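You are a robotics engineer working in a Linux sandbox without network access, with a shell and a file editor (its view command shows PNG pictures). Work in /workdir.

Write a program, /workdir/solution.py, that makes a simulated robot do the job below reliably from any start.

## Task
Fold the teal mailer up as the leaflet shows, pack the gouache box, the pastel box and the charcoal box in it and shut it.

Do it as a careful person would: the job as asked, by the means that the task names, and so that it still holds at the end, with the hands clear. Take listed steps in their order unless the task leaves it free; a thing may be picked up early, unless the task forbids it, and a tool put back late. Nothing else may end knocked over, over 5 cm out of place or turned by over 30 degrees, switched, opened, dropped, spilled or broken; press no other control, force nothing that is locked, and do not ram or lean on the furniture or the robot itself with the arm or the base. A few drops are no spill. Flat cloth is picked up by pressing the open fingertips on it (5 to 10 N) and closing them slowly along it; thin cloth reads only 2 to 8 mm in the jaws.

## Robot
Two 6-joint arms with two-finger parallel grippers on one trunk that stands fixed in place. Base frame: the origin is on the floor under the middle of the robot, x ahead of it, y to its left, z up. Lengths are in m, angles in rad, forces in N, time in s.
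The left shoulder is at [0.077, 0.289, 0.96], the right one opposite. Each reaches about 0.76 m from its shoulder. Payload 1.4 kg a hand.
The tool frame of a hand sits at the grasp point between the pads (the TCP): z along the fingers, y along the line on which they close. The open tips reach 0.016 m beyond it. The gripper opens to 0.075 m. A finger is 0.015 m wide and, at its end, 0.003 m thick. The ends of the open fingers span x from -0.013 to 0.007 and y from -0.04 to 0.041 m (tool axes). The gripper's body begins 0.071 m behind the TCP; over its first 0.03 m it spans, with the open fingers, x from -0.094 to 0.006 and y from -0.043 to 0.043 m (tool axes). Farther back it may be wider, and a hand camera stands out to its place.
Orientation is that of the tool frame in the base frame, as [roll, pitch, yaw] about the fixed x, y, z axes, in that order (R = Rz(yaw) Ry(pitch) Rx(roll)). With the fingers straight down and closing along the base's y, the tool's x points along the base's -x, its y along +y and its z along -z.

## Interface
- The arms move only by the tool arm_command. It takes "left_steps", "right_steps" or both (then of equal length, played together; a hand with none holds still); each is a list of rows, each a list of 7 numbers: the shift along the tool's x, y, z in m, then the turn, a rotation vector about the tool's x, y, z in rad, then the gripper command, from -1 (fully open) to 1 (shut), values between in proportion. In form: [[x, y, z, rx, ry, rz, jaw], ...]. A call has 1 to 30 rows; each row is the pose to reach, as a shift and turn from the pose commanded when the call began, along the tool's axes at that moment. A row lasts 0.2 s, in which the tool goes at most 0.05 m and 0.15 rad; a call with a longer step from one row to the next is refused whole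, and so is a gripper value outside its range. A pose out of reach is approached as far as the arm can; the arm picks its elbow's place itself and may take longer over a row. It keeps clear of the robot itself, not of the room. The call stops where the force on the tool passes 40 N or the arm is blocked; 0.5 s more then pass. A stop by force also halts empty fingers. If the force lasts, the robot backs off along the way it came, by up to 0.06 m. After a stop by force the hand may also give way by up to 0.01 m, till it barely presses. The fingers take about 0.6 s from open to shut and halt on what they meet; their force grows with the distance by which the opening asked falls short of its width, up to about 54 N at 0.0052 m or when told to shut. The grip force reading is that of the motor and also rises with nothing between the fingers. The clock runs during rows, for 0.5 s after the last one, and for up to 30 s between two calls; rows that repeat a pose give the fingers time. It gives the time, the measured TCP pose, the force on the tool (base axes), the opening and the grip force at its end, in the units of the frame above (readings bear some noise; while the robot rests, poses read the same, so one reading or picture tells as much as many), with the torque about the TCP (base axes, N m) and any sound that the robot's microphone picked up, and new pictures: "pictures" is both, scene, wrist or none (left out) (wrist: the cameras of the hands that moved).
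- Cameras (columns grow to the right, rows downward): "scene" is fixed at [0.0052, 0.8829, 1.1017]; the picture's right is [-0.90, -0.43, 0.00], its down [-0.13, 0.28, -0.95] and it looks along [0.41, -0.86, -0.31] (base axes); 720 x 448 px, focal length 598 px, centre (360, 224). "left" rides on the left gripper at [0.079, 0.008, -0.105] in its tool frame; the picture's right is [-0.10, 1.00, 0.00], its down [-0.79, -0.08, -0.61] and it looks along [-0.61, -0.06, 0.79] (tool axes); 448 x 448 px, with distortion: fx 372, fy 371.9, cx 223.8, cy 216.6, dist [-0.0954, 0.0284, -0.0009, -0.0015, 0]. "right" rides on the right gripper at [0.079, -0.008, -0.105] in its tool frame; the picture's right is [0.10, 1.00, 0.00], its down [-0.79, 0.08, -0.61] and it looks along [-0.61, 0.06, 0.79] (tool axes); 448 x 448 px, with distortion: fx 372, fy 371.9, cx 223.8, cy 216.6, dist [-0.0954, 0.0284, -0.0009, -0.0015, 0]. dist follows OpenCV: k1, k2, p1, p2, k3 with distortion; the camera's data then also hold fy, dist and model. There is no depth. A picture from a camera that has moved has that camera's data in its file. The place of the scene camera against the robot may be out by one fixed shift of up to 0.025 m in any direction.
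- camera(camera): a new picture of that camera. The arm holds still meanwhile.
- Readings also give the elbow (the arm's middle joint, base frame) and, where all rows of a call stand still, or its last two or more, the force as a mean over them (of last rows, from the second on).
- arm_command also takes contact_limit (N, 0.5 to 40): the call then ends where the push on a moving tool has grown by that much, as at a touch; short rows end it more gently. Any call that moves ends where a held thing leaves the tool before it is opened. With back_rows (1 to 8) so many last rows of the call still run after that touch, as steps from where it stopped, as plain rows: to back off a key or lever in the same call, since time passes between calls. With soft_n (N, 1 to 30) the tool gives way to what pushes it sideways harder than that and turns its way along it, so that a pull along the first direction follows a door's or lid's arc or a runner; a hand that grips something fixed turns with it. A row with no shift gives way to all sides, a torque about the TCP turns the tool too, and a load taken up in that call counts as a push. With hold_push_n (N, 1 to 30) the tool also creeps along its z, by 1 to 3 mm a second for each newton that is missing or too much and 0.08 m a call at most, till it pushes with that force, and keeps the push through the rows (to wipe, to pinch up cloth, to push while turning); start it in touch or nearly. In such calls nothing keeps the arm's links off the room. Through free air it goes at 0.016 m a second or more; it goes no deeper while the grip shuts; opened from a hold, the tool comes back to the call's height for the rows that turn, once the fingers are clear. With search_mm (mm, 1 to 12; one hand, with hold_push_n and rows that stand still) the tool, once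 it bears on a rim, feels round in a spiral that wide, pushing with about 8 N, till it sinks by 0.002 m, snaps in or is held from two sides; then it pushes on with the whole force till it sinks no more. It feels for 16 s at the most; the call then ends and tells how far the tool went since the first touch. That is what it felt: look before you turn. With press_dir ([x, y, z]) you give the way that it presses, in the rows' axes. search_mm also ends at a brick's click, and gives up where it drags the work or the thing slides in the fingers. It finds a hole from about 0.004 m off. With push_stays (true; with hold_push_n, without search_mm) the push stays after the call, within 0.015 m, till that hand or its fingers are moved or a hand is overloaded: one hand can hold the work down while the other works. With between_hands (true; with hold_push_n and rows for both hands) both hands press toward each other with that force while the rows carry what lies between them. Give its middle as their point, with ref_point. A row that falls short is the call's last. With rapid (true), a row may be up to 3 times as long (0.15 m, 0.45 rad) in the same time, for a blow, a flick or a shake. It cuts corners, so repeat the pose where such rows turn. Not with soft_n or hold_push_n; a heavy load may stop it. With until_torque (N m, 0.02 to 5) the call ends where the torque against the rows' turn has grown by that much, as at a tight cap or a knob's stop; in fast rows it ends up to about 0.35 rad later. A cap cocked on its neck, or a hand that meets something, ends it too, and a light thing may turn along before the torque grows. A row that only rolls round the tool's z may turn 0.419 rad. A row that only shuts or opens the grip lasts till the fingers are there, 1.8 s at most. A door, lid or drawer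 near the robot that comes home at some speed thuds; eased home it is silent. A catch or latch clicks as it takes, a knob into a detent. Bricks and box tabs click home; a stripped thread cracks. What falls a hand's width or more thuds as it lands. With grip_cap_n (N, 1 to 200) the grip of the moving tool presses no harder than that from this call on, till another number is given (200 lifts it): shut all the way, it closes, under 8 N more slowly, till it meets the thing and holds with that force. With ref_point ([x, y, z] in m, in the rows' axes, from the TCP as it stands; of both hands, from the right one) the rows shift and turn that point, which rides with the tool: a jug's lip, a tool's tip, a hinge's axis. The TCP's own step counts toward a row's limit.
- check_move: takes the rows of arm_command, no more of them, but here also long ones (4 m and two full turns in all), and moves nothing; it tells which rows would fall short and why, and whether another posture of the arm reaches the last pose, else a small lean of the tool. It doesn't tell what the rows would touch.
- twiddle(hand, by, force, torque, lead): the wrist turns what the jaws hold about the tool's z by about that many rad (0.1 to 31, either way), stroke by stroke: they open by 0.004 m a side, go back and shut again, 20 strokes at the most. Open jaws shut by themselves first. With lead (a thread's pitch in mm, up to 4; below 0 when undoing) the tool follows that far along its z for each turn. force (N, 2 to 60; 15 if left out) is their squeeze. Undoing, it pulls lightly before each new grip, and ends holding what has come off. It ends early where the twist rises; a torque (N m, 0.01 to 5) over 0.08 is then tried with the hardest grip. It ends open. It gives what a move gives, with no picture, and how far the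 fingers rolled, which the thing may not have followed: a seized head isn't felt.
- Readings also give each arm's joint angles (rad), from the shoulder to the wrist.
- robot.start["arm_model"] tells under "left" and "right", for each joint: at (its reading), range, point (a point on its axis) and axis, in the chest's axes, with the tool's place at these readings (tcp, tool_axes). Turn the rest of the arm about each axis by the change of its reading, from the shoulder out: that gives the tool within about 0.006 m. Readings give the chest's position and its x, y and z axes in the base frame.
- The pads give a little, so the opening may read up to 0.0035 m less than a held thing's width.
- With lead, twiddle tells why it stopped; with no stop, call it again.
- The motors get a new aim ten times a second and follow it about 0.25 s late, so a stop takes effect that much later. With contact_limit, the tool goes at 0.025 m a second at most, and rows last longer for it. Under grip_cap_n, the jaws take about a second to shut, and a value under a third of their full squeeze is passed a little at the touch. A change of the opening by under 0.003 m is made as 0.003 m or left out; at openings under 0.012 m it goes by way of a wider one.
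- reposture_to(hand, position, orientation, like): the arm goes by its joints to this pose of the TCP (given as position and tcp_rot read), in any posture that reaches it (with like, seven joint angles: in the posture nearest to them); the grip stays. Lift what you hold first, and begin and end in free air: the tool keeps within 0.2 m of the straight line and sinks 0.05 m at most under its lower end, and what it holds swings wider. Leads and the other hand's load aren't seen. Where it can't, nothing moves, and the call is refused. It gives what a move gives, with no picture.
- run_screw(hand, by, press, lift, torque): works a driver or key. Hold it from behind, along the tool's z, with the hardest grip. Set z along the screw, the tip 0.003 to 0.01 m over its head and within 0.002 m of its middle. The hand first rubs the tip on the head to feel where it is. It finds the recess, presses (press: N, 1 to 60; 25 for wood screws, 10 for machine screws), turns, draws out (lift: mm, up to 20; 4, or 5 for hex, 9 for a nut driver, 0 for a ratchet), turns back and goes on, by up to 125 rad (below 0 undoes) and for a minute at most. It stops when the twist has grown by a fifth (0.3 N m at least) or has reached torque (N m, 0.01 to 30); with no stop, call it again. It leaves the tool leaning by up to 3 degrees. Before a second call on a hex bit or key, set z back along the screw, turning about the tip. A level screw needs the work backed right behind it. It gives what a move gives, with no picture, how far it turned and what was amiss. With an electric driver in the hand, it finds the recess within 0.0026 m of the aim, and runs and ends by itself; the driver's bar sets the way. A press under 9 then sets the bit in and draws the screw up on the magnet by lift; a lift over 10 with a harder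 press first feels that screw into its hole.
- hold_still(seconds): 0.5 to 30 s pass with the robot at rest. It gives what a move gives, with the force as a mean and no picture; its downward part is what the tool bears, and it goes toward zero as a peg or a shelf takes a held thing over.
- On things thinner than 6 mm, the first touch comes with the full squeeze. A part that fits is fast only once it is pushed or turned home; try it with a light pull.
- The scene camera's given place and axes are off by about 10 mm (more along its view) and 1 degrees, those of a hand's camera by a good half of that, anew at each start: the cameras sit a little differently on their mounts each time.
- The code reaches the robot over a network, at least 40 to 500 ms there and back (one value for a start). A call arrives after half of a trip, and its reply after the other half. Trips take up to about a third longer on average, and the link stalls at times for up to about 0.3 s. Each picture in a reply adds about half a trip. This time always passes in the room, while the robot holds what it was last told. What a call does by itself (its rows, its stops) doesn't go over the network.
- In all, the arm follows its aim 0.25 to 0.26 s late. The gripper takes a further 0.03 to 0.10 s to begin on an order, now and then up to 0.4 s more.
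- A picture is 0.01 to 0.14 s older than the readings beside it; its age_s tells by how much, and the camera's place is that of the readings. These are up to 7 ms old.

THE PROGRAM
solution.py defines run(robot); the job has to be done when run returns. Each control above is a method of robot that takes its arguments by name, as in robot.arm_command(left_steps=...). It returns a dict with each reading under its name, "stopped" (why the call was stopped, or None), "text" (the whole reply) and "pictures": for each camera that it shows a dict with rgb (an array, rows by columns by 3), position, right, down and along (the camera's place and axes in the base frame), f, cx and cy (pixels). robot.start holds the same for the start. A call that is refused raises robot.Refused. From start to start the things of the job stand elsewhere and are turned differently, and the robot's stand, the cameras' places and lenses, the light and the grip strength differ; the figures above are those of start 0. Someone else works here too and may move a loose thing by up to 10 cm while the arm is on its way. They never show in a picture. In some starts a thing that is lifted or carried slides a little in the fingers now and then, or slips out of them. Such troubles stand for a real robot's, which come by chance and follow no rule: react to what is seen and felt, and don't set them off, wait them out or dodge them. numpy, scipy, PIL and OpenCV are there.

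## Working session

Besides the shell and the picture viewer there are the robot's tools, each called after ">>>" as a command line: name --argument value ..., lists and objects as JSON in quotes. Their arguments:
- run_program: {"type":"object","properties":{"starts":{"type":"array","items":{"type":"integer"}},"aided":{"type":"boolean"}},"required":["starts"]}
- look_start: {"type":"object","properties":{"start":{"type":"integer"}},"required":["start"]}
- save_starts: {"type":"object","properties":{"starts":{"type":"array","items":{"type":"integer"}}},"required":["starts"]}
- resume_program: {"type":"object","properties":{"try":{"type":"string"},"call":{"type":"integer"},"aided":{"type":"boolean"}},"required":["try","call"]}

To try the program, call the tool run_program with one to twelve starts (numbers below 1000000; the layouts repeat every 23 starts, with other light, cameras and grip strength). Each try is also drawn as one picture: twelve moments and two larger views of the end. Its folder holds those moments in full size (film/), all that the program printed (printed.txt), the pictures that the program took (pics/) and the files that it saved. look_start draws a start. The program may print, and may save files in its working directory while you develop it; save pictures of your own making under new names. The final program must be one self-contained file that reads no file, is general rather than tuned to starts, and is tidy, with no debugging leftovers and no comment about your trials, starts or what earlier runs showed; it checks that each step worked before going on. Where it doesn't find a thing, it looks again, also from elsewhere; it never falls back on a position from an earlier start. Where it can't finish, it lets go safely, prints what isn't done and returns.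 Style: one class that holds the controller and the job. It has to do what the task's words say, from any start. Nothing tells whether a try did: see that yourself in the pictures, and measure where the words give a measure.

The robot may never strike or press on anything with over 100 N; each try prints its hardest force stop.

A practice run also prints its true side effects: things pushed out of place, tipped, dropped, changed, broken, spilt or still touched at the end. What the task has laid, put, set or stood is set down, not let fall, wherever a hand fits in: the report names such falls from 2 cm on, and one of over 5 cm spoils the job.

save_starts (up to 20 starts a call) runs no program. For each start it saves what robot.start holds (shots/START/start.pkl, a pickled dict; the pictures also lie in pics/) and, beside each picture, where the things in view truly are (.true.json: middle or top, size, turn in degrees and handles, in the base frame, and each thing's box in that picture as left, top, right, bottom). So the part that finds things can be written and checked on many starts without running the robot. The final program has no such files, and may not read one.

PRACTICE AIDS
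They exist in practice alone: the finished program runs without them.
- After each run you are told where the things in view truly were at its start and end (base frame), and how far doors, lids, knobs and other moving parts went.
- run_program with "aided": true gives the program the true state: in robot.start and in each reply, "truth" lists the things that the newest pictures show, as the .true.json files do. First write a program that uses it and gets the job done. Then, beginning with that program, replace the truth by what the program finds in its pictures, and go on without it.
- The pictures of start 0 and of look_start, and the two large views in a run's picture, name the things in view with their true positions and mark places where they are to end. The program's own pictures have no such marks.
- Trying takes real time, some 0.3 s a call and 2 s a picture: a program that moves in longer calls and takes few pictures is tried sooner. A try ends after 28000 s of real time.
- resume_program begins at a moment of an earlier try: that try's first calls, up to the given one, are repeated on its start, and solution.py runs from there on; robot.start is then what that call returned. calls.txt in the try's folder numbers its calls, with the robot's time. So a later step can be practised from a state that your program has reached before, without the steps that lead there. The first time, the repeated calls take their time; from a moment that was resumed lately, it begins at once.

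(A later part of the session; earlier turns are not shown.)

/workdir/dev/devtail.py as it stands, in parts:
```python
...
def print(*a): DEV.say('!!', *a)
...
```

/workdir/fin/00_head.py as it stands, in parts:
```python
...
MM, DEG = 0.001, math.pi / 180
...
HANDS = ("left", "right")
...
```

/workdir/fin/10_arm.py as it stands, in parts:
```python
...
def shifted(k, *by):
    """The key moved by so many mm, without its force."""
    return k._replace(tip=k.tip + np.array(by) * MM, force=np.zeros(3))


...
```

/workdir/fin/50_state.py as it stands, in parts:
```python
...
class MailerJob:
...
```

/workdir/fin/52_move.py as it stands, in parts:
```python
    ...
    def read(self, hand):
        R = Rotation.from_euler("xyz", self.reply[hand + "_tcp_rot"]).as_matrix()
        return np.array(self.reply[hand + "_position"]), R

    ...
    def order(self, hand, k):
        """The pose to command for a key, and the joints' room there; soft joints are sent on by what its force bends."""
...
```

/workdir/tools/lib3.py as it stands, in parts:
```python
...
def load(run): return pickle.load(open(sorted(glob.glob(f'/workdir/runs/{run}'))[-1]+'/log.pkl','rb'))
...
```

>>> run_program --starts '[35,36,37,39,40,42,45,56,44,38]' --aided true

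```text
start 35: the program ran to its end; ended at 1257 s after 1104 calls; force stops 0; side effects: none; picture: runs/080_start35/film.png
truly, at the start (base frame, m): teal mailer middle [0.457, 0.079, 0.741], turned -69.0 degrees; gouache box middle [0.492, -0.36, 0.748], turned 104.0 degrees; teal mailer inside top [0.461, 0.08, 0.743], turned -69.0 degrees; pastel box middle [0.406, -0.39, 0.748], turned -91.0 degrees; charcoal box middle [0.354, -0.203, 0.748], turned 179.0 degrees; teal mailer front wall middle [0.371, 0.046, 0.741], turned to 0.0 degrees (shut 90.0, open 0.0); teal mailer left front ear middle [0.329, 0.16, 0.741], turned to -0.0 degrees (shut 90.0, open 0.0); teal mailer right front ear middle [0.415, -0.067, 0.741], turned to -0.0 degrees (shut 90.0, open 0.0); teal mailer left outer wall middle [0.41, 0.202, 0.741], turned to -0.0 degrees (shut 90.0, open 0.0); teal mailer left wall top middle [0.397, 0.237, 0.741], turned to 0.0 degrees (shut 90.0, open 0.0); teal mailer right outer wall middle [0.504, -0.044, 0.741], turned to -0.0 degrees (shut 90.0, open 0.0); teal mailer left inner wall middle [0.384, 0.271, 0.741], turned to 0.0 degrees (shut 90.0, open 0.0); teal mailer right wall top middle [0.517, -0.079, 0.741], turned to 0.0 degrees (shut 90.0, open 0.0); teal mailer back wall middle [0.544, 0.112, 0.741], turned to -0.0 degrees (shut 90.0, open 0.0); teal mailer left back ear middle [0.499, 0.225, 0.741], turned to 0.0 degrees (shut 90.0, open 0.0); teal mailer right inner wall middle [0.53, -0.113, 0.741], turned to 0.0 degrees (shut 90.0, open 0.0)
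truly, at the end (base frame, m): teal mailer middle [0.449, 0.004, 0.741], turned -90.0 degrees; gouache box middle [0.393, -0.392, 0.748], turned 110.0 degrees; teal mailer inside top [0.453, 0.004, 0.743], turned -90.0 degrees; pastel box middle [0.349, -0.416, 0.748], turned -70.0 degrees; charcoal box middle [0.306, -0.432, 0.748], turned 117.0 degrees; green segment middle [0.379, 0.479, 0.752], turned 94.0 degrees; teal mailer left wall top middle [0.449, 0.099, 0.808], turned to 93.9 degrees (shut 90.0, open 0.0); teal mailer right wall top middle [0.449, -0.092, 0.808], turned to 92.3 degrees (shut 90.0, open 0.0); teal mailer right front ear middle [0.416, -0.092, 0.774], turned to 89.5 degrees (shut 90.0, open 0.0); teal mailer left lid wing middle [0.528, 0.115, 0.863], turned to -0.1 degrees (shut 90.0, open 0.0); teal mailer left outer wall middle [0.449, 0.102, 0.775], turned to 89.6 degrees (shut 90.0, open 0.0); teal mailer right lid wing middle [0.527, -0.109, 0.863], turned to 0.1 degrees (shut 90.0, open 0.0); teal mailer left inner wall middle [0.449, 0.095, 0.775], turned to 85.5 degrees (shut 90.0, open 0.0); teal mailer right outer wall middle [0.449, -0.095, 0.775], turned to 89.6 degrees (shut 90.0, open 0.0); teal mailer right inner wall middle [0.449, -0.088, 0.775], turned to 87.0 degrees (shut 90.0, open 0.0); teal mailer right back ear middle [0.482, -0.092, 0.774], turned to 89.5 degrees (shut 90.0, open 0.0)
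truly, parts that move: teal mailer front wall turns from 90 (shut) to 0 (open) degrees: 0 at the start, -0.1 to 147.2 on the way, 89 at the end; teal mailer left front ear turns from 90 (shut) to 0 (open) degrees: -0 at the start, -25.9 to 152.4 on the way, 89.5 at the end; teal mailer right front ear turns from 90 (shut) to 0 (open) degrees: -0 at the start, -25.9 to 152.6 on the way, 89.5 at the end; teal mailer left outer wall turns from 90 (shut) to 0 (open) degrees: -0 at the start, -0 to 90.4 on the way, 89.6 at the end; teal mailer left wall top turns from 90 (shut) to 0 (open) degrees: 0 at the start, -0.2 to 98.4 on the way, 93.9 at the end; teal mailer right outer wall turns from 90 (shut) to 0 (open) degrees: -0 at the start, -0 to 90.4 on the way, 89.6 at the end; teal mailer left inner wall turns from 90 (shut) to 0 (open) degrees: 0 at the start, -0.1 to 109.2 on the way, 85.5 at the end; teal mailer right wall top turns from 90 (shut) to 0 (open) degrees: 0 at the start, 0 to 99.4 on the way, 92.3 at the end

start 36: the program ran to its end; ended at 1414 s after 1207 calls; force stops 0; side effects: none; picture: runs/080_start36/film.png
truly, at the start (base frame, m): teal mailer middle [0.346, 0.093, 0.741], turned -76.0 degrees; gouache box middle [0.513, -0.175, 0.748], turned -27.0 degrees; teal mailer inside top [0.35, 0.094, 0.743], turned -76.0 degrees; pastel box middle [0.37, -0.172, 0.75], turned -135.0 degrees; charcoal box middle [0.407, -0.312, 0.748], turned -148.0 degrees; teal mailer right inner wall middle [0.397, -0.105, 0.741], turned to -0.0 degrees (shut 90.0, open 0.0); teal mailer front wall middle [0.257, 0.071, 0.741], turned to 0.0 degrees (shut 90.0, open 0.0); teal mailer right wall top middle [0.388, -0.07, 0.742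], turned to -0.0 degrees (shut 90.0, open 0.0); teal mailer right front ear middle [0.288, -0.047, 0.741], turned to -0.0 degrees (shut 90.0, open 0.0); teal mailer right outer wall middle [0.379, -0.035, 0.742], turned to 0.0 degrees (shut 90.0, open 0.0); teal mailer left front ear middle [0.228, 0.189, 0.741], turned to -0.0 degrees (shut 90.0, open 0.0); teal mailer left outer wall middle [0.314, 0.221, 0.741], turned to 0.0 degrees (shut 90.0, open 0.0); teal mailer back wall middle [0.436, 0.116, 0.741], turned to -0.0 degrees (shut 90.0, open 0.0); teal mailer right back ear middle [0.464, -0.002, 0.741], turned to -0.0 degrees (shut 90.0, open 0.0); teal mailer left wall top middle [0.305, 0.257, 0.741], turned to 0.0 degrees (shut 90.0, open 0.0); teal mailer left back ear middle [0.405, 0.233, 0.741], turned to 0.0 degrees (shut 90.0, open 0.0)
truly, at the end (base frame, m): charcoal box middle [0.42, 0.022, 0.785], turned -102.0 degrees; teal mailer left wall top middle [0.438, 0.118, 0.808], turned to 93.2 degrees (shut 90.0, open 0.0); teal mailer right wall top middle [0.399, -0.068, 0.808], turned to 90.9 degrees (shut 90.0, open 0.0); teal mailer left outer wall middle [0.439, 0.122, 0.775], turned to 89.6 degrees (shut 90.0, open 0.0); teal mailer left lid wing middle [0.437, 0.109, 0.781], turned to 92.9 degrees (shut 90.0, open 0.0); teal mailer right outer wall middle [0.398, -0.071, 0.775], turned to 89.6 degrees (shut 90.0, open 0.0); teal mailer right inner wall middle [0.4, -0.064, 0.775], turned to 88.5 degrees (shut 90.0, open 0.0); teal mailer right lid wing middle [0.402, -0.059, 0.781], turned to 94.0 degrees (shut 90.0, open 0.0); teal mailer front wall middle [0.36, 0.037, 0.775], turned to 89.3 degrees (shut 90.0, open 0.0); teal mailer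 tuck flap middle [0.363, 0.037, 0.774], turned to 88.4 degrees (shut 90.0, open 0.0); teal mailer lid middle [0.419, 0.025, 0.806], turned to 91.2 degrees (shut 90.0, open 0.0); violet segment middle [0.309, 0.579, 0.752], turned -101.0 degrees; green segment middle [0.379, 0.579, 0.752], turned 94.0 degrees; teal mailer back wall middle [0.475, 0.013, 0.775], turned to 91.1 degrees (shut 90.0, open 0.0); orange triangle middle [0.485, 0.581, 0.752], turned 0.0 degrees
truly, parts that move: teal mailer right inner wall turns from 90 (shut) to 0 (open) degrees: -0 at the start, -0.1 to 108.9 on the way, 88.5 at the end; teal mailer front wall turns from 90 (shut) to 0 (open) degrees: 0 at the start, 0 to 147.1 on the way, 89.3 at the end; teal mailer right wall top turns from 90 (shut) to 0 (open) degrees: -0 at the start, -0.1 to 99.8 on the way, 90.9 at the end; teal mailer right front ear turns from 90 (shut) to 0 (open) degrees: -0 at the start, -25.5 to 155.2 on the way, 89.5 at the end; teal mailer right outer wall turns from 90 (shut) to 0 (open) degrees: 0 at the start, 0 to 90.4 on the way, 89.6 at the end; teal mailer left front ear turns from 90 (shut) to 0 (open) degrees: -0 at the start, -25.5 to 151.2 on the way, 89.5 at the end; teal mailer left outer wall turns from 90 (shut) to 0 (open) degrees: 0 at the start, 0 to 90.4 on the way, 89.6 at the end; teal mailer back wall turns from 90 (shut) to 0 (open) degrees: -0 at the start, -0.1 to 142.4 on the way, 91.1 at the end

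start 37: the program ran to its end; ended at 1628 s after 1489 calls; force stops 0; side effects: none; picture: runs/080_start37/film.png
truly, at the start (base frame, m): teal mailer middle [0.448, 0.154, 0.741], turned -85.0 degrees; gouache box middle [0.601, -0.132, 0.748], turned -138.0 degrees; teal mailer inside top [0.452, 0.155, 0.743], turned -85.0 degrees; pastel box middle [0.515, -0.32, 0.748], turned 154.0 degrees; charcoal box middle [0.488, -0.167, 0.748], turned -86.0 degrees; teal mailer front wall middle [0.356, 0.147, 0.741], turned to -0.0 degrees (shut 90.0, open 0.0); teal mailer right front ear middle [0.367, 0.026, 0.741], turned to -0.0 degrees (shut 90.0, open 0.0); teal mailer right outer wall middle [0.458, 0.023, 0.741], turned to -0.0 degrees (shut 90.0, open 0.0); teal mailer right wall top middle [0.461, -0.014, 0.741], turned to 0.0 degrees (shut 90.0, open 0.0); teal mailer left front ear middle [0.347, 0.268, 0.741], turned to -0.0 degrees (shut 90.0, open 0.0); teal mailer right inner wall middle [0.464, -0.05, 0.741], turned to 0.0 degrees (shut 90.0, open 0.0); teal mailer left outer wall middle [0.437, 0.286, 0.741], turned to -0.0 degrees (shut 90.0, open 0.0); teal mailer back wall middle [0.54, 0.162, 0.741], turned to -0.0 degrees (shut 90.0, open 0.0); teal mailer right back ear middle [0.548, 0.041, 0.741], turned to 0.0 degrees (shut 90.0, open 0.0); teal mailer left wall top middle [0.434, 0.322, 0.741], turned to 0.0 degrees (shut 90.0, open 0.0); teal mailer left back ear middle [0.529, 0.282, 0.741], turned to 0.0 degrees (shut 90.0, open 0.0)
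truly, at the end (base frame, m): teal mailer middle [0.449, -0.01, 0.741], turned -115.0 degrees; teal mailer right wall top middle [0.409, -0.097, 0.808], turned to 91.3 degrees (shut 90.0, open 0.0); teal mailer right outer wall middle [0.408, -0.1, 0.775], turned to 89.6 degrees (shut 90.0, open 0.0); teal mailer right inner wall middle [0.411, -0.093, 0.775], turned to 88.0 degrees (shut 90.0, open 0.0); teal mailer right lid wing middle [0.414, -0.088, 0.781], turned to 94.9 degrees (shut 90.0, open 0.0); teal mailer left wall top middle [0.488, 0.077, 0.808], turned to 92.4 degrees (shut 90.0, open 0.0); teal mailer front wall middle [0.395, 0.015, 0.775], turned to 89.4 degrees (shut 90.0, open 0.0); teal mailer lid middle [0.449, -0.01, 0.806], turned to 91.4 degrees (shut 90.0, open 0.0); teal mailer tuck flap middle [0.398, 0.013, 0.774], turned to 88.2 degrees (shut 90.0, open 0.0); teal mailer left outer wall middle [0.49, 0.08, 0.775], turned to 89.6 degrees (shut 90.0, open 0.0); teal mailer left inner wall middle [0.487, 0.073, 0.775], turned to 87.0 degrees (shut 90.0, open 0.0); teal mailer back wall middle [0.502, -0.034, 0.775], turned to 90.9 degrees (shut 90.0, open 0.0)
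truly, parts that move: teal mailer front wall turns from 90 (shut) to 0 (open) degrees: -0 at the start, -0 to 145.1 on the way, 89.4 at the end; teal mailer right front ear turns from 90 (shut) to 0 (open) degrees: -0 at the start, -20.1 to 155.7 on the way, 89.5 at the end; teal mailer right outer wall turns from 90 (shut) to 0 (open) degrees: -0 at the start, -0 to 90.4 on the way, 89.6 at the end; teal mailer right wall top turns from 90 (shut) to 0 (open) degrees: 0 at the start, -0.2 to 99.8 on the way, 91.3 at the end; teal mailer left front ear turns from 90 (shut) to 0 (open) degrees: -0 at the start, -20.1 to 157.1 on the way, 89.5 at the end; teal mailer right inner wall turns from 90 (shut) to 0 (open) degrees: 0 at the start, -0.1 to 110.7 on the way, 88 at the end; teal mailer left outer wall turns from 90 (shut) to 0 (open) degrees: -0 at the start, -1.2 to 90.4 on the way, 89.6 at the end; teal mailer back wall turns from 90 (shut) to 0 (open) degrees: -0 at the start, -0.1 to 143.8 on the way, 90.9 at the end

start 39: the program ran to its end; ended at 1018 s after 1074 calls; force stops 0; side effects: none; picture: runs/080_start39/film.png
truly, at the start (base frame, m): teal mailer middle [0.503, 0.145, 0.742], turned 5.0 degrees; gouache box middle [0.501, -0.251, 0.748], turned 27.0 degrees; teal mailer inside top [0.503, 0.149, 0.743], turned 5.0 degrees; pastel box middle [0.488, -0.138, 0.748], turned -131.0 degrees; charcoal box middle [0.306, -0.217, 0.748], turned -103.0 degrees; teal mailer left inner wall middle [0.299, 0.126, 0.742], turned to -0.0 degrees (shut 90.0, open 0.0); teal mailer left wall top middle [0.335, 0.129, 0.742], turned to -0.0 degrees (shut 90.0, open 0.0); teal mailer left outer wall middle [0.372, 0.133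, 0.742], turned to 0.0 degrees (shut 90.0, open 0.0); teal mailer left back ear middle [0.374, 0.224, 0.742], turned to -0.0 degrees (shut 90.0, open 0.0); teal mailer left front ear middle [0.391, 0.043, 0.742], turned to -0.0 degrees (shut 90.0, open 0.0); teal mailer left lid wing middle [0.375, 0.318, 0.742], turned to -0.0 degrees (shut 90.0, open 0.0); teal mailer back wall middle [0.494, 0.237, 0.742], turned to 0.0 degrees (shut 90.0, open 0.0); teal mailer front wall middle [0.512, 0.053, 0.742], turned to -0.0 degrees (shut 90.0, open 0.0); teal mailer lid middle [0.486, 0.328, 0.742], turned to -0.0 degrees (shut 90.0, open 0.0); teal mailer tuck flap middle [0.478, 0.414, 0.742], turned to 0.0 degrees (shut 90.0, open 0.0); teal mailer right back ear middle [0.615, 0.247, 0.742], turned to -0.0 degrees (shut 90.0, open 0.0)
truly, at the end (base frame, m): teal mailer middle [0.424, 0.024, 0.741], turned -101.0 degrees; teal mailer left wall top middle [0.443, 0.118, 0.808], turned to 93.1 degrees (shut 90.0, open 0.0); teal mailer right wall top middle [0.406, -0.069, 0.808], turned to 92.3 degrees (shut 90.0, open 0.0); teal mailer left outer wall middle [0.443, 0.121, 0.775], turned to 89.6 degrees (shut 90.0, open 0.0); teal mailer left inner wall middle [0.442, 0.114, 0.775], turned to 86.3 degrees (shut 90.0, open 0.0); teal mailer right outer wall middle [0.405, -0.072, 0.775], turned to 89.6 degrees (shut 90.0, open 0.0); teal mailer right lid wing middle [0.409, -0.061, 0.781], turned to 90.9 degrees (shut 90.0, open 0.0); teal mailer right inner wall middle [0.407, -0.065, 0.775], turned to 87.1 degrees (shut 90.0, open 0.0); teal mailer front wall middle [0.366, 0.036, 0.775], turned to 89.4 degrees (shut 90.0, open 0.0); teal mailer tuck flap middle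 [0.369, 0.035, 0.774], turned to 88.2 degrees (shut 90.0, open 0.0); teal mailer lid middle [0.425, 0.024, 0.806], turned to 91.4 degrees (shut 90.0, open 0.0); violet segment middle [0.309, 0.579, 0.752], turned -101.0 degrees; teal mailer back wall middle [0.482, 0.013, 0.775], turned to 90.9 degrees (shut 90.0, open 0.0)
truly, parts that move: teal mailer left inner wall turns from 90 (shut) to 0 (open) degrees: -0 at the start, -0.1 to 110.1 on the way, 86.3 at the end; teal mailer left wall top turns from 90 (shut) to 0 (open) degrees: -0 at the start, -0.1 to 94.9 on the way, 93.1 at the end; teal mailer left outer wall turns from 90 (shut) to 0 (open) degrees: 0 at the start, 0 to 90.4 on the way, 89.6 at the end; teal mailer left back ear turns from 90 (shut) to 0 (open) degrees: -0 at the start, -15.2 to 149.2 on the way, 89.5 at the end; teal mailer left front ear turns from 90 (shut) to 0 (open) degrees: -0 at the start, -27.5 to 150 on the way, 89.5 at the end; teal mailer left lid wing turns from 90 (shut) to 0 (open) degrees: -0 at the start, -0 to 155.9 on the way, 90 at the end; teal mailer back wall turns from 90 (shut) to 0 (open) degrees: 0 at the start, -0.1 to 143.3 on the way, 90.9 at the end; teal mailer front wall turns from 90 (shut) to 0 (open) degrees: -0 at the start, -0 to 147.7 on the way, 89.4 at the end

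start 40: the program ran to its end; ended at 4 s after 7 calls; force stops 0; side effects: none; picture: runs/080_start40/film.png
truly, at the start (base frame, m): teal mailer middle [0.431, -0.035, 0.742], turned -56.0 degrees; gouache box middle [0.548, -0.269, 0.751], turned 109.0 degrees; teal mailer inside top [0.434, -0.032, 0.743], turned -56.0 degrees; pastel box middle [0.363, -0.327, 0.748], turned 59.0 degrees; charcoal box middle [0.461, -0.34, 0.748], turned -101.0 degrees; teal mailer left front ear middle [0.287, 0.015, 0.741], turned to 0.0 degrees (shut 90.0, open 0.0); teal mailer front wall middle [0.354, -0.086, 0.741], turned to 0.0 degrees (shut 90.0, open 0.0); teal mailer left outer wall middle [0.357, 0.075, 0.742], turned to -0.0 degrees (shut 90.0, open 0.0); teal mailer left wall top middle [0.337, 0.106, 0.742], turned to -0.0 degrees (shut 90.0, open 0.0); teal mailer left inner wall middle [0.316, 0.136, 0.742], turned to -0.0 degrees (shut 90.0, open 0.0); teal mailer left back ear middle [0.439, 0.117, 0.742], turned to 0.0 degrees (shut 90.0, open 0.0); teal mailer right front ear middle [0.423, -0.186, 0.741], turned to -0.0 degrees (shut 90.0, open 0.0); teal mailer back wall middle [0.508, 0.017, 0.742], turned to -0.0 degrees (shut 90.0, open 0.0); teal mailer right outer wall middle [0.504, -0.144, 0.742], turned to 0.0 degrees (shut 90.0, open 0.0); teal mailer right wall top middle [0.525, -0.175, 0.742], turned to -0.0 degrees (shut 90.0, open 0.0); teal mailer left lid wing middle [0.521, 0.161, 0.742], turned to 0.0 degrees (shut 90.0, open 0.0)
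truly, at the end (base frame, m): teal mailer middle [0.431, -0.035, 0.742], turned -56.0 degrees; gouache box middle [0.548, -0.269, 0.751], turned 109.0 degrees; teal mailer inside top [0.434, -0.032, 0.743], turned -56.0 degrees; pastel box middle [0.363, -0.327, 0.748], turned 59.0 degrees; charcoal box middle [0.461, -0.34, 0.748], turned -101.0 degrees; teal mailer left inner wall middle [0.316, 0.136, 0.742], turned to -0.0 degrees (shut 90.0, open 0.0); teal mailer right front ear middle [0.423, -0.186, 0.741], turned to -0.0 degrees (shut 90.0, open 0.0); teal mailer left wall top middle [0.337, 0.106, 0.742], turned to -0.0 degrees (shut 90.0, open 0.0); teal mailer front wall middle [0.354, -0.086, 0.741], turned to 0.0 degrees (shut 90.0, open 0.0); teal mailer left outer wall middle [0.357, 0.075, 0.742], turned to -0.0 degrees (shut 90.0, open 0.0); teal mailer left back ear middle [0.439, 0.117, 0.742], turned to 0.0 degrees (shut 90.0, open 0.0); teal mailer left front ear middle [0.287, 0.015, 0.741], turned to 0.0 degrees (shut 90.0, open 0.0); teal mailer right outer wall middle [0.504, -0.144, 0.742], turned to 0.0 degrees (shut 90.0, open 0.0); teal mailer right wall top middle [0.525, -0.175, 0.742], turned to -0.0 degrees (shut 90.0, open 0.0); teal mailer left lid wing middle [0.521, 0.161, 0.742], turned to 0.0 degrees (shut 90.0, open 0.0); teal mailer right inner wall middle [0.545, -0.205, 0.741], turned to -0.0 degrees (shut 90.0, open 0.0)
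truly, parts that move: teal mailer left front ear turns from 90 (shut) to 0 (open) degrees: 0 at the start, 0 to 0 on the way, 0 at the end; teal mailer front wall turns from 90 (shut) to 0 (open) degrees: 0 at the start, 0 to 0 on the way, 0 at the end; teal mailer left outer wall turns from 90 (shut) to 0 (open) degrees: -0 at the start, -0 to -0 on the way, -0 at the end; teal mailer left wall top turns from 90 (shut) to 0 (open) degrees: -0 at the start, -0 to -0 on the way, -0 at the end; teal mailer left inner wall turns from 90 (shut) to 0 (open) degrees: -0 at the start, -0 to -0 on the way, -0 at the end; teal mailer left back ear turns from 90 (shut) to 0 (open) degrees: 0 at the start, 0 to 0 on the way, 0 at the end; teal mailer right front ear turns from 90 (shut) to 0 (open) degrees: -0 at the start, -0 to -0 on the way, -0 at the end; teal mailer back wall turns from 90 (shut) to 0 (open) degrees: -0 at the start, -0 to -0 on the way, -0 at the end

start 42: the program ran to its end; ended at 1284 s after 1205 calls; force stops 0; side effects: none; picture: runs/080_start42/film.png
truly, at the start (base frame, m): teal mailer middle [0.511, 0.183, 0.742], turned 13.0 degrees; gouache box middle [0.581, -0.092, 0.748], turned 20.0 degrees; teal mailer inside top [0.51, 0.187, 0.743], turned 13.0 degrees; pastel box middle [0.38, -0.047, 0.748], turned -86.0 degrees; charcoal box middle [0.497, -0.236, 0.748], turned -81.0 degrees; teal mailer left inner wall middle [0.311, 0.137, 0.742], turned to -0.0 degrees (shut 90.0, open 0.0); teal mailer left wall top middle [0.346, 0.145, 0.742], turned to -0.0 degrees (shut 90.0, open 0.0); teal mailer left outer wall middle [0.382, 0.154, 0.742], turned to 0.0 degrees (shut 90.0, open 0.0); teal mailer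 left back ear middle [0.372, 0.245, 0.742], turned to -0.0 degrees (shut 90.0, open 0.0); teal mailer left front ear middle [0.413, 0.067, 0.742], turned to -0.0 degrees (shut 90.0, open 0.0); teal mailer left lid wing middle [0.361, 0.337, 0.742], turned to -0.0 degrees (shut 90.0, open 0.0); teal mailer back wall middle [0.49, 0.273, 0.742], turned to 0.0 degrees (shut 90.0, open 0.0); teal mailer front wall middle [0.531, 0.093, 0.742], turned to -0.0 degrees (shut 90.0, open 0.0); teal mailer lid middle [0.47, 0.362, 0.742], turned to -0.0 degrees (shut 90.0, open 0.0); teal mailer tuck flap middle [0.451, 0.447, 0.742], turned to 0.0 degrees (shut 90.0, open 0.0); teal mailer right back ear middle [0.609, 0.299, 0.742], turned to -0.0 degrees (shut 90.0, open 0.0)
truly, at the end (base frame, m): teal mailer middle [0.402, 0.064, 0.741], turned -95.0 degrees; gouache box middle [0.592, -0.316, 0.748], turned -3.0 degrees; teal mailer inside top [0.406, 0.064, 0.743], turned -95.0 degrees; pastel box middle [0.48, -0.348, 0.748], turned -165.0 degrees; charcoal box middle [0.316, -0.302, 0.748], turned 91.0 degrees; teal mailer left front ear middle [0.377, 0.163, 0.775], turned to 87.9 degrees (shut 90.0, open 0.0); teal mailer left inner wall middle [0.422, 0.268, 0.742], turned to -0.0 degrees (shut 90.0, open 0.0); teal mailer left wall top middle [0.418, 0.232, 0.742], turned to 0.1 degrees (shut 90.0, open 0.0); teal mailer left lid wing middle [0.509, 0.166, 0.859], turned to 0.0 degrees (shut 90.0, open 0.0); teal mailer left outer wall middle [0.415, 0.196, 0.742], turned to 0.2 degrees (shut 90.0, open 0.0); teal mailer left back ear middle [0.45, 0.157, 0.778], turned to 84.7 degrees (shut 90.0, open 0.0); teal mailer right wall top middle [0.389, -0.075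, 0.798], turned to 26.2 degrees (shut 90.0, open 0.0); teal mailer front wall middle [0.341, 0.07, 0.775], turned to 86.4 degrees (shut 90.0, open 0.0); teal mailer right inner wall middle [0.392, -0.045, 0.814], turned to 79.1 degrees (shut 90.0, open 0.0); teal mailer right lid wing middle [0.488, -0.057, 0.859], turned to 0.1 degrees (shut 90.0, open 0.0); teal mailer right outer wall middle [0.391, -0.054, 0.768], turned to 52.4 degrees (shut 90.0, open 0.0)
truly, parts that move: teal mailer left inner wall turns from 90 (shut) to 0 (open) degrees: -0 at the start, -0.1 to 0.2 on the way, -0 at the end; teal mailer left wall top turns from 90 (shut) to 0 (open) degrees: -0 at the start, -0.2 to 0.4 on the way, 0.1 at the end; teal mailer left outer wall turns from 90 (shut) to 0 (open) degrees: 0 at the start, 0 to 4.9 on the way, 0.2 at the end; teal mailer left back ear turns from 90 (shut) to 0 (open) degrees: -0 at the start, -14.6 to 145.7 on the way, 84.7 at the end; teal mailer left front ear turns from 90 (shut) to 0 (open) degrees: -0 at the start, -17.6 to 152.8 on the way, 87.9 at the end; teal mailer left lid wing turns from 90 (shut) to 0 (open) degrees: -0 at the start, -0 to 0.1 on the way, 0 at the end; teal mailer back wall turns from 90 (shut) to 0 (open) degrees: 0 at the start, -0.1 to 143 on the way, 79.8 at the end; teal mailer front wall turns from 90 (shut) to 0 (open) degrees: -0 at the start, -0 to 144.1 on the way, 86.4 at the end

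start 45: the program ran to its end; ended at 1682 s after 1290 calls; force stops 0; side effects: none; picture: runs/080_start45/film.png
truly, at the start (base frame, m): teal mailer middle [0.492, 0.084, 0.741], turned -53.0 degrees; gouache box middle [0.508, -0.412, 0.748], turned 151.0 degrees; teal mailer inside top [0.495, 0.087, 0.743], turned -53.0 degrees; pastel box middle [0.351, -0.345, 0.748], turned 105.0 degrees; charcoal box middle [0.531, -0.255, 0.748], turned 164.0 degrees; teal mailer left front ear middle [0.346, 0.125, 0.741], turned to -0.0 degrees (shut 90.0, open 0.0); teal mailer front wall middle [0.419, 0.028, 0.741], turned to 0.0 degrees (shut 90.0, open 0.0); teal mailer left outer wall middle [0.412, 0.189, 0.741], turned to -0.0 degrees (shut 90.0, open 0.0); teal mailer left wall top middle [0.389, 0.218, 0.741], turned to 0.0 degrees (shut 90.0, open 0.0); teal mailer left inner wall middle [0.367, 0.247, 0.741], turned to 0.0 degrees (shut 90.0, open 0.0); teal mailer right front ear middle [0.493, -0.067, 0.741], turned to -0.0 degrees (shut 90.0, open 0.0); teal mailer left back ear middle [0.491, 0.236, 0.741], turned to 0.0 degrees (shut 90.0, open 0.0); teal mailer back wall middle [0.566, 0.141, 0.741], turned to -0.0 degrees (shut 90.0, open 0.0); teal mailer right outer wall middle [0.572, -0.021, 0.741], turned to -0.0 degrees (shut 90.0, open 0.0); teal mailer right wall top middle [0.595, -0.05, 0.741], turned to 0.0 degrees (shut 90.0, open 0.0); teal mailer right inner wall middle [0.617, -0.079, 0.741], turned to 0.0 degrees (shut 90.0, open 0.0)
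truly, at the end (base frame, m): teal mailer middle [0.423, 0.025, 0.741], turned -103.0 degrees; teal mailer left wall top middle [0.444, 0.117, 0.808], turned to 93.3 degrees (shut 90.0, open 0.0); violet segment middle [0.359, 0.479, 0.752], turned -101.0 degrees; teal mailer right wall top middle [0.402, -0.068, 0.808], turned to 91.9 degrees (shut 90.0, open 0.0); teal mailer left outer wall middle [0.445, 0.121, 0.775], turned to 89.6 degrees (shut 90.0, open 0.0); teal mailer right outer wall middle [0.401, -0.071, 0.775], turned to 89.6 degrees (shut 90.0, open 0.0); green segment middle [0.429, 0.479, 0.752], turned 94.0 degrees; teal mailer right inner wall middle [0.403, -0.065, 0.775], turned to 87.5 degrees (shut 90.0, open 0.0); teal mailer right lid wing middle [0.405, -0.059, 0.781], turned to 93.1 degrees (shut 90.0, open 0.0); teal mailer front wall middle [0.365, 0.038, 0.775], turned to 89.3 degrees (shut 90.0, open 0.0); teal mailer tuck flap middle [0.368, 0.037, 0.774], turned to 88.3 degrees (shut 90.0, open 0.0); teal mailer lid middle [0.423, 0.024, 0.806], turned to 91.3 degrees (shut 90.0, open 0.0); vermilion segment middle [0.361, 0.567, 0.753], turned 79.0 degrees; red segment middle [0.429, 0.567, 0.752], turned 93.0 degrees; orange triangle middle [0.535, 0.481, 0.752], turned 0.0 degrees; teal mailer back wall middle [0.48, 0.012, 0.775], turned to 91.0 degrees (shut 90.0, open 0.0)
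truly, parts that move: teal mailer left front ear turns from 90 (shut) to 0 (open) degrees: -0 at the start, -29.2 to 151.1 on the way, 89.5 at the end; teal mailer front wall turns from 90 (shut) to 0 (open) degrees: 0 at the start, 0 to 148.7 on the way, 89.3 at the end; teal mailer left outer wall turns from 90 (shut) to 0 (open) degrees: -0 at the start, -0 to 90.4 on the way, 89.6 at the end; teal mailer left wall top turns from 90 (shut) to 0 (open) degrees: 0 at the start, -0.1 to 99.6 on the way, 93.3 at the end; teal mailer left inner wall turns from 90 (shut) to 0 (open) degrees: 0 at the start, -0.1 to 110.6 on the way, 86.1 at the end; teal mailer right front ear turns from 90 (shut) to 0 (open) degrees: -0 at the start, -29.2 to 159.5 on the way, 89.5 at the end; teal mailer left back ear turns from 90 (shut) to 0 (open) degrees: 0 at the start, -12.2 to 143.5 on the way, 89.5 at the end; teal mailer back wall turns from 90 (shut) to 0 (open) degrees: -0 at the start, -0.1 to 141.9 on the way, 91 at the end

start 56: the program ran to its end; ended at 1382 s after 1296 calls; force stops 0; side effects: none; picture: runs/080_start56/film.png
truly, at the start (base frame, m): teal mailer middle [0.301, 0.126, 0.742], turned -23.0 degrees; gouache box middle [0.662, -0.036, 0.748], turned 129.0 degrees; teal mailer inside top [0.302, 0.13, 0.743], turned -23.0 degrees; pastel box middle [0.489, -0.151, 0.748], turned 118.0 degrees; charcoal box middle [0.578, -0.074, 0.748], turned -34.0 degrees; teal mailer front wall middle [0.265, 0.041, 0.742], turned to -0.0 degrees (shut 90.0, open 0.0); teal mailer back wall middle [0.336, 0.211, 0.742], turned to 0.0 degrees (shut 90.0, open 0.0); teal mailer right outer wall middle [0.422, 0.075, 0.742], turned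 to 0.0 degrees (shut 90.0, open 0.0); teal mailer left outer wall middle [0.179, 0.177, 0.742], turned to 0.0 degrees (shut 90.0, open 0.0); teal mailer right front ear middle [0.377, -0.005, 0.742], turned to -0.0 degrees (shut 90.0, open 0.0); teal mailer right back ear middle [0.448, 0.163, 0.742], turned to -0.0 degrees (shut 90.0, open 0.0); teal mailer left front ear middle [0.153, 0.089, 0.742], turned to -0.0 degrees (shut 90.0, open 0.0); teal mailer left back ear middle [0.224, 0.257, 0.742], turned to -0.0 degrees (shut 90.0, open 0.0); teal mailer right wall top middle [0.456, 0.061, 0.742], turned to -0.0 degrees (shut 90.0, open 0.0); teal mailer left wall top middle [0.145, 0.191, 0.742], turned to -0.0 degrees (shut 90.0, open 0.0); teal mailer lid middle [0.371, 0.295, 0.742], turned to -0.0 degrees (shut 90.0, open 0.0)
truly, at the end (base frame, m): teal mailer middle [0.405, 0.026, 0.741], turned -104.0 degrees; charcoal box middle [0.405, 0.026, 0.785], turned 76.0 degrees; teal mailer left wall top middle [0.428, 0.119, 0.808], turned to 92.8 degrees (shut 90.0, open 0.0); teal mailer right wall top middle [0.383, -0.066, 0.808], turned to 91.8 degrees (shut 90.0, open 0.0); teal mailer left outer wall middle [0.429, 0.122, 0.775], turned to 89.6 degrees (shut 90.0, open 0.0); teal mailer left inner wall middle [0.428, 0.115, 0.775], turned to 86.6 degrees (shut 90.0, open 0.0); teal mailer right outer wall middle [0.382, -0.069, 0.775], turned to 89.6 degrees (shut 90.0, open 0.0); teal mailer right lid wing middle [0.386, -0.058, 0.781], turned to 89.8 degrees (shut 90.0, open 0.0); teal mailer right inner wall middle [0.383, -0.062, 0.775], turned to 87.6 degrees (shut 90.0, open 0.0); teal mailer front wall middle [0.348, 0.041, 0.775], turned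 to 89.3 degrees (shut 90.0, open 0.0); teal mailer tuck flap middle [0.351, 0.04, 0.774], turned to 88.2 degrees (shut 90.0, open 0.0); teal mailer lid middle [0.406, 0.026, 0.806], turned to 91.4 degrees (shut 90.0, open 0.0); teal mailer back wall middle [0.462, 0.012, 0.775], turned to 90.9 degrees (shut 90.0, open 0.0)
truly, parts that move: teal mailer front wall turns from 90 (shut) to 0 (open) degrees: -0 at the start, -0 to 145.4 on the way, 89.3 at the end; teal mailer back wall turns from 90 (shut) to 0 (open) degrees: 0 at the start, -0.1 to 142.5 on the way, 90.9 at the end; teal mailer right outer wall turns from 90 (shut) to 0 (open) degrees: 0 at the start, 0 to 90.4 on the way, 89.6 at the end; teal mailer left outer wall turns from 90 (shut) to 0 (open) degrees: 0 at the start, 0 to 90.4 on the way, 89.6 at the end; teal mailer right front ear turns from 90 (shut) to 0 (open) degrees: -0 at the start, -20.8 to 149.3 on the way, 89.5 at the end; teal mailer right back ear turns from 90 (shut) to 0 (open) degrees: -0 at the start, -13.5 to 140.3 on the way, 89.5 at the end; teal mailer left front ear turns from 90 (shut) to 0 (open) degrees: -0 at the start, -20.8 to 156.1 on the way, 89.5 at the end; teal mailer left back ear turns from 90 (shut) to 0 (open) degrees: -0 at the start, -13.5 to 143.5 on the way, 89.5 at the end

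start 44: the program ran to its end; ended at 1829 s after 1519 calls; force stops 0; side effects: none; picture: runs/080_start44/film.png
truly, at the start (base frame, m): teal mailer middle [0.324, 0.179, 0.741], turned -33.0 degrees; gouache box middle [0.571, -0.037, 0.748], turned -87.0 degrees; teal mailer inside top [0.327, 0.182, 0.743], turned -33.0 degrees; pastel box middle [0.441, -0.158, 0.748], turned -40.0 degrees; charcoal box middle [0.469, -0.063, 0.748], turned -43.0 degrees; teal mailer front wall middle [0.274, 0.102, 0.741], turned to 0.0 degrees (shut 90.0, open 0.0); teal mailer right front ear middle [0.376, 0.037, 0.741], turned to -0.0 degrees (shut 90.0, open 0.0); teal mailer left front ear middle [0.173, 0.169, 0.741], turned to -0.0 degrees (shut 90.0, open 0.0); teal mailer right outer wall middle [0.435, 0.107, 0.741], turned to -0.0 degrees (shut 90.0, open 0.0); teal mailer back wall middle [0.375, 0.257, 0.741], turned to -0.0 degrees (shut 90.0, open 0.0); teal mailer left outer wall middle [0.214, 0.251, 0.741], turned to -0.0 degrees (shut 90.0, open 0.0); teal mailer right wall top middle [0.466, 0.087, 0.741], turned to 0.0 degrees (shut 90.0, open 0.0); teal mailer left wall top middle [0.183, 0.271, 0.741], turned to 0.0 degrees (shut 90.0, open 0.0); teal mailer right back ear middle [0.476, 0.189, 0.741], turned to 0.0 degrees (shut 90.0, open 0.0); teal mailer left back ear middle [0.272, 0.322, 0.741], turned to 0.0 degrees (shut 90.0, open 0.0); teal mailer right inner wall middle [0.496, 0.067, 0.741], turned to 0.0 degrees (shut 90.0, open 0.0)
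truly, at the end (base frame, m): teal mailer middle [0.411, 0.017, 0.741], turned -100.0 degrees; teal mailer left wall top middle [0.427, 0.111, 0.808], turned to 93.2 degrees (shut 90.0, open 0.0); teal mailer right wall top middle [0.394, -0.076, 0.808], turned to 91.5 degrees (shut 90.0, open 0.0); teal mailer left outer wall middle [0.427, 0.115, 0.775], turned to 89.6 degrees (shut 90.0, open 0.0); teal mailer right outer wall middle [0.394, -0.08, 0.775], turned to 89.6 degrees (shut 90.0, open 0.0); teal mailer left inner wall middle [0.426, 0.107, 0.775], turned to 86.1 degrees (shut 90.0, open 0.0); teal mailer right inner wall middle [0.395, -0.073, 0.775], turned to 87.8 degrees (shut 90.0, open 0.0); teal mailer right lid wing middle [0.397, -0.068, 0.781], turned to 91.4 degrees (shut 90.0, open 0.0); teal mailer front wall middle [0.352, 0.028, 0.775], turned to 89.3 degrees (shut 90.0, open 0.0); teal mailer tuck flap middle [0.355, 0.027, 0.774], turned to 88.3 degrees (shut 90.0, open 0.0); teal mailer lid middle [0.411, 0.017, 0.806], turned to 91.3 degrees (shut 90.0, open 0.0); teal mailer back wall middle [0.468, 0.008, 0.775], turned to 91.0 degrees (shut 90.0, open 0.0)
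truly, parts that move: teal mailer front wall turns from 90 (shut) to 0 (open) degrees: 0 at the start, 0 to 144.3 on the way, 89.3 at the end; teal mailer right front ear turns from 90 (shut) to 0 (open) degrees: -0 at the start, -17.9 to 157.4 on the way, 89.5 at the end; teal mailer left front ear turns from 90 (shut) to 0 (open) degrees: -0 at the start, -17.9 to 156.1 on the way, 89.5 at the end; teal mailer right outer wall turns from 90 (shut) to 0 (open) degrees: -0 at the start, -0 to 90.4 on the way, 89.6 at the end; teal mailer back wall turns from 90 (shut) to 0 (open) degrees: -0 at the start, -0.4 to 144.7 on the way, 91 at the end; teal mailer left outer wall turns from 90 (shut) to 0 (open) degrees: -0 at the start, -0 to 90.4 on the way, 89.6 at the end; teal mailer right wall top turns from 90 (shut) to 0 (open) degrees: 0 at the start, -0.1 to 98.4 on the way, 91.5 at the end; teal mailer left wall top turns from 90 (shut) to 0 (open) degrees: 0 at the start, -0.1 to 94.8 on the way, 93.2 at the end

start 38: the program ran to its end; ended at 1622 s after 1362 calls; force stops 0; side effects: none; picture: runs/080_start38/film.png
truly, at the start (base frame, m): teal mailer middle [0.327, 0.127, 0.741], turned -24.0 degrees; gouache box middle [0.72, -0.095, 0.748], turned 29.0 degrees; teal mailer inside top [0.328, 0.131, 0.743], turned -24.0 degrees; pastel box middle [0.565, -0.22, 0.748], turned -52.0 degrees; charcoal box middle [0.579, -0.085, 0.748], turned 129.0 degrees; teal mailer back wall middle [0.364, 0.212, 0.741], turned to -0.0 degrees (shut 90.0, open 0.0); teal mailer lid middle [0.4, 0.295, 0.741], turned to -0.0 degrees (shut 90.0, open 0.0); teal mailer left back ear middle [0.252, 0.259, 0.741], turned to 0.0 degrees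 (shut 90.0, open 0.0); teal mailer right back ear middle [0.474, 0.162, 0.741], turned to 0.0 degrees (shut 90.0, open 0.0); teal mailer left outer wall middle [0.206, 0.18, 0.741], turned to -0.0 degrees (shut 90.0, open 0.0); teal mailer right outer wall middle [0.448, 0.074, 0.741], turned to -0.0 degrees (shut 90.0, open 0.0); teal mailer front wall middle [0.29, 0.042, 0.741], turned to 0.0 degrees (shut 90.0, open 0.0); teal mailer left lid wing middle [0.298, 0.34, 0.741], turned to 0.0 degrees (shut 90.0, open 0.0); teal mailer right lid wing middle [0.503, 0.25, 0.741], turned to 0.0 degrees (shut 90.0, open 0.0); teal mailer left wall top middle [0.172, 0.195, 0.741], turned to 0.0 degrees (shut 90.0, open 0.0); teal mailer right wall top middle [0.481, 0.059, 0.741], turned to 0.0 degrees (shut 90.0, open 0.0)
truly, at the end (base frame, m): teal mailer middle [0.422, 0.022, 0.741], turned -105.0 degrees; teal mailer right wall top middle [0.397, -0.07, 0.808], turned to 91.6 degrees (shut 90.0, open 0.0); teal mailer left wall top middle [0.446, 0.114, 0.809], turned to 89.9 degrees (shut 90.0, open 0.0); teal mailer right outer wall middle [0.396, -0.073, 0.775], turned to 89.6 degrees (shut 90.0, open 0.0); teal mailer left outer wall middle [0.447, 0.117, 0.775], turned to 89.6 degrees (shut 90.0, open 0.0); teal mailer right inner wall middle [0.398, -0.066, 0.775], turned to 87.7 degrees (shut 90.0, open 0.0); teal mailer left lid wing middle [0.445, 0.105, 0.781], turned to 90.4 degrees (shut 90.0, open 0.0); teal mailer right lid wing middle [0.4, -0.061, 0.781], turned to 93.8 degrees (shut 90.0, open 0.0); teal mailer left inner wall middle [0.445, 0.11, 0.776], turned to 89.4 degrees (shut 90.0, open 0.0); orange triangle middle [0.109, 0.506, 0.752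], turned 45.0 degrees; teal mailer front wall middle [0.364, 0.038, 0.775], turned to 89.4 degrees (shut 90.0, open 0.0); teal mailer tuck flap middle [0.367, 0.037, 0.774], turned to 88.2 degrees (shut 90.0, open 0.0); teal mailer lid middle [0.422, 0.022, 0.806], turned to 91.4 degrees (shut 90.0, open 0.0); teal mailer back wall middle [0.478, 0.007, 0.775], turned to 90.9 degrees (shut 90.0, open 0.0)
truly, parts that move: teal mailer back wall turns from 90 (shut) to 0 (open) degrees: -0 at the start, -0.4 to 140.5 on the way, 90.9 at the end; teal mailer lid turns from 90 (shut) to 0 (open) degrees: -0 at the start, -36.4 to 91.4 on the way, 91.4 at the end; teal mailer left back ear turns from 90 (shut) to 0 (open) degrees: 0 at the start, -9.2 to 144.5 on the way, 89.5 at the end; teal mailer right back ear turns from 90 (shut) to 0 (open) degrees: 0 at the start, -9.2 to 140.7 on the way, 89.5 at the end; teal mailer left outer wall turns from 90 (shut) to 0 (open) degrees: -0 at the start, -0.1 to 90.4 on the way, 89.6 at the end; teal mailer right outer wall turns from 90 (shut) to 0 (open) degrees: -0 at the start, -0 to 90.4 on the way, 89.6 at the end; teal mailer front wall turns from 90 (shut) to 0 (open) degrees: 0 at the start, 0 to 146.2 on the way, 89.4 at the end; teal mailer left lid wing turns from 90 (shut) to 0 (open) degrees: 0 at the start, 0 to 155.2 on the way, 90.4 at the end
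```

```bash
cd /workdir; cat runs/080_start40/log.txt | cut -c1-200; echo; awk '/press_side left/{f=1} f' runs/080_start35/log.txt | grep -v "^#\|look" | cut -c1-110 | head -50; echo; awk '/lean_lid/{f=1} f' runs/080_start42/log.txt | cut -c1-170 | head -40
```

```text
!! looking round: the left hand cannot reach its aim
!! looking round: the left hand cannot reach its aim
!! looking round: the left hand cannot reach its aim
!! the work is not to be made out; not done: front and back walls, right ears, left ears, right side wall, left side wall, gouache box, pastel box, charcoal box, left wing, right wing, tuck, lid
END F=0 B=-0 lo=-0 lt=-0 li=-0 lfe=0 lbe=0 lw=0 ro=0 rt=-0 ri=-0 rfe=-0
calls 2 robot time 4.3 real 1 done: []

  press_side left
   gouache #91 s0.84 err 1,4,-0
  move_box gouache
   gouache #92 s0.87 err -1,3,-0
!! gouache box: the gouache box is not in the fingers
   gouache #95 s0.84 err -0,3,-1
  move_box gouache
   gouache #96 s0.87 err -2,3,-1
!! gouache box: the gouache box is not in the fingers
   gouache #99 s0.66 err -1,3,-0
  move_box gouache
   gouache #100 s0.85 err -1,5,-0
!! gouache box: the gouache box is not in the fingers
   gouache #106 s0.86 err 2,2,1
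  move_box gouache
   gouache #107 s0.88 err -1,2,-1
!! gouache box: the gouache box is not in the fingers
   gouache #110 s0.85 err 1,4,-0
  move_box gouache 45
   gouache #111 s0.87 err -1,3,-0
!! gouache box: the gouache box is not in the fingers
   gouache #114 s0.86 err -1,1,-1
  draw_near gouache
   JUMP pastel box 568 [-38. -17.   0.]
   gouache #115 s0.80 err -0,4,-0
  move_box gouache
   gouache #116 s0.86 err -0,3,-0
!! gouache box: the gouache box is not in the fingers
   gouache #119 s0.87 err 2,4,-0
  move_box gouache
   gouache #120 s0.84 err -0,1,-0
!! gouache box: the gouache box is not in the fingers
   gouache #123 s0.62 err -1,3,-0
  move_box gouache
   gouache #124 s0.84 err -1,3,-0
!! gouache box: the gouache box is not in the fingers
   gouache #127 s0.88 err 3,4,-0
  move_box gouache
   gouache #128 s0.86 err -0,1,-0
!! gouache box: the gouache box is not in the fingers
!! gouache box: it does not come right; not done: gouache box, pastel box, charcoal box, left wing, right wing
END F=89 B=89 L=-17 T=10 lo=90 lt=94 li=86 lfe=90 lbe=90 lw=-0 ro=90 rt=92 ri=87 rfe=90 rbe=90 rw=0
calls 633 robot time 1257.1 real 969 done: ['left side wall']

  lean_lid 
   look 10 r2 m0.56 c0.95 @453,82,-102 err 2,0,-0 F=86(90) B=92 L=-18 T=10?(14) lbe=90(85)
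#366
  fold_side right
   look 11 r3 m0.53 c0.93 @449,87,-103 err 1,1,0 B=87(91) lbe=92(85) ro=6 rt=42 rbe=78(90) BAD
#403
  fold_side right
   look 12 r2 m0.47 c0.90 @448,87,-103 err 1,1,-0 B=84(91) lbe=92(85) rt=87?(72) ri=1(18) rbe=78(90) BAD
#438
  fold_side right
   look 13 r2 m0.45 c0.92 @455,111,-112 err 1,-1,-0 F=77(87) B=84(90) lbe=106(85) ro=39? rt=88(80) ri=2(15) rfe=96(90) rbe=91? BAD
#471
  fold_side right
   look 14 r3 m0.59 c0.96 @458,115,-115 err 2,-1,0 F=84 lbe=111(85) ro=52? rt=30(39) ri=69(59) BAD
#504
  fold_side right
   look 15 r3 m0.55 c0.96 @460,116,-116 err 2,-1,-0 B=86 lbe=114(85) rt=19(42) ri=76(53) rfe=96(91) BAD
#537
  fold_side right
!! right side wall: the right hand cannot reach its aim
   look 16 r2 m0.60 c0.94 @480,132,-116 err 0,1,0 B=80 lbe=84? rt=25(34) ri=76(67)
#562
  take_hold left front wall
   glance #90 n92 m0.34 c0.95
  carry right 12
 ~0.08 ~0.04 ~0.05 ~0.02   look 17 l2 m0.57 c0.96 @395,65,-95 err 2,-1,0 F=90 B=74 ro=48(52) rt=26(34) ri=76(67)
  take_hold left front wall
  take_hold right back ear
  fold_side right
   JUMP teal mailer 620 [-15. -26.  -2.]
   look 18 r2 m0.53 c0.94 @396,66,-96 err 1,1,-0 F=86 B=89 lbe=91(86) ro=52? rt=26(42) ri=78(63) rfe=89?
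#625
  fold_side right
   JUMP teal mailer 649 [-12. -28.  -2.]
   look 19 r2 m0.60 c0.93 @396,64,-96 err 1,1,-0 B=86 lbe=92(86) rt=26(35) ri=79(69)
!! right side wall: it does not come right; not done: right side wall, left side wall, gouache box, pastel box, charcoal box, left wing, right wing, tuck, lid
END F=86 B=80 L=-16 T=11 lo=0 lt=0 li=-0 lfe=88 lbe=85 lw=0 ro=52 rt=26 ri=79 rfe=89 rbe=89 rw=0
calls 661 robot time 1284.0 real 1034 done: ['left ears']
```

```bash
cd /workdir && python3 - <<'E'
exec(open('/workdir/tools/lib3.py').read())
rows=[]
for d in sorted(glob.glob('/workdir/shots/*/start.pkl'),key=lambda d:int(d.split('/')[-2])):
    s=pickle.load(open(d,'rb')); n=int(d.split('/')[-2]); c=MailerJob(SimpleNamespace(start=s))
    for h in HANDS:
        k=c.aim[h]; up=shifted(k,0,0,max(0,990-k.tip[2]/MM)); rows.append((n,n%23,h[0],k.tip.round(3),np.round(c.order(h,k)[2],2),np.round(c.order(h,up)[2],2), np.round(k.R[:,2],2)))
rows.sort(key=lambda r:r[5])
for r in rows[:8]: print(*r)
for h in 'lr':
    T=np.array([r[3] for r in rows if r[2]==h]); print(T.min(0),T.max(0))
E
grep -n "left_position" -A3 runs/080_start40/*.txt | head -5; ls runs/080_start35/pics | wc -l
```

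```text
132 17 l [ 0.265 -0.008  0.928] 0.2 -0.07 [-0.02  0.02 -1.  ]
155 17 l [ 0.265 -0.002  0.928] 0.2 -0.06 [-0.02  0.02 -1.  ]
109 17 l [0.265 0.009 0.958] 0.1 -0.04 [-0.02  0.02 -1.  ]
133 18 l [0.265 0.007 0.928] 0.22 -0.04 [-0.02  0.02 -1.  ]
137 22 l [0.318 0.076 0.927] 0.24 -0.02 [-0.02  0.02 -1.  ]
6 6 l [0.265 0.021 0.933] 0.22 -0.01 [-0.01  0.02 -1.  ]
104 12 l [0.264 0.022 0.928] 0.24 -0.01 [-0.01  0.02 -1.  ]
136 21 r [ 0.34  -0.489  0.927] 0.25 -0.01 [-0.02  0.   -1.  ]
[ 0.243 -0.008  0.927] [0.353 0.221 1.   ]
[ 0.203 -0.509  0.927] [ 0.373 -0.088  1.011]
318
```

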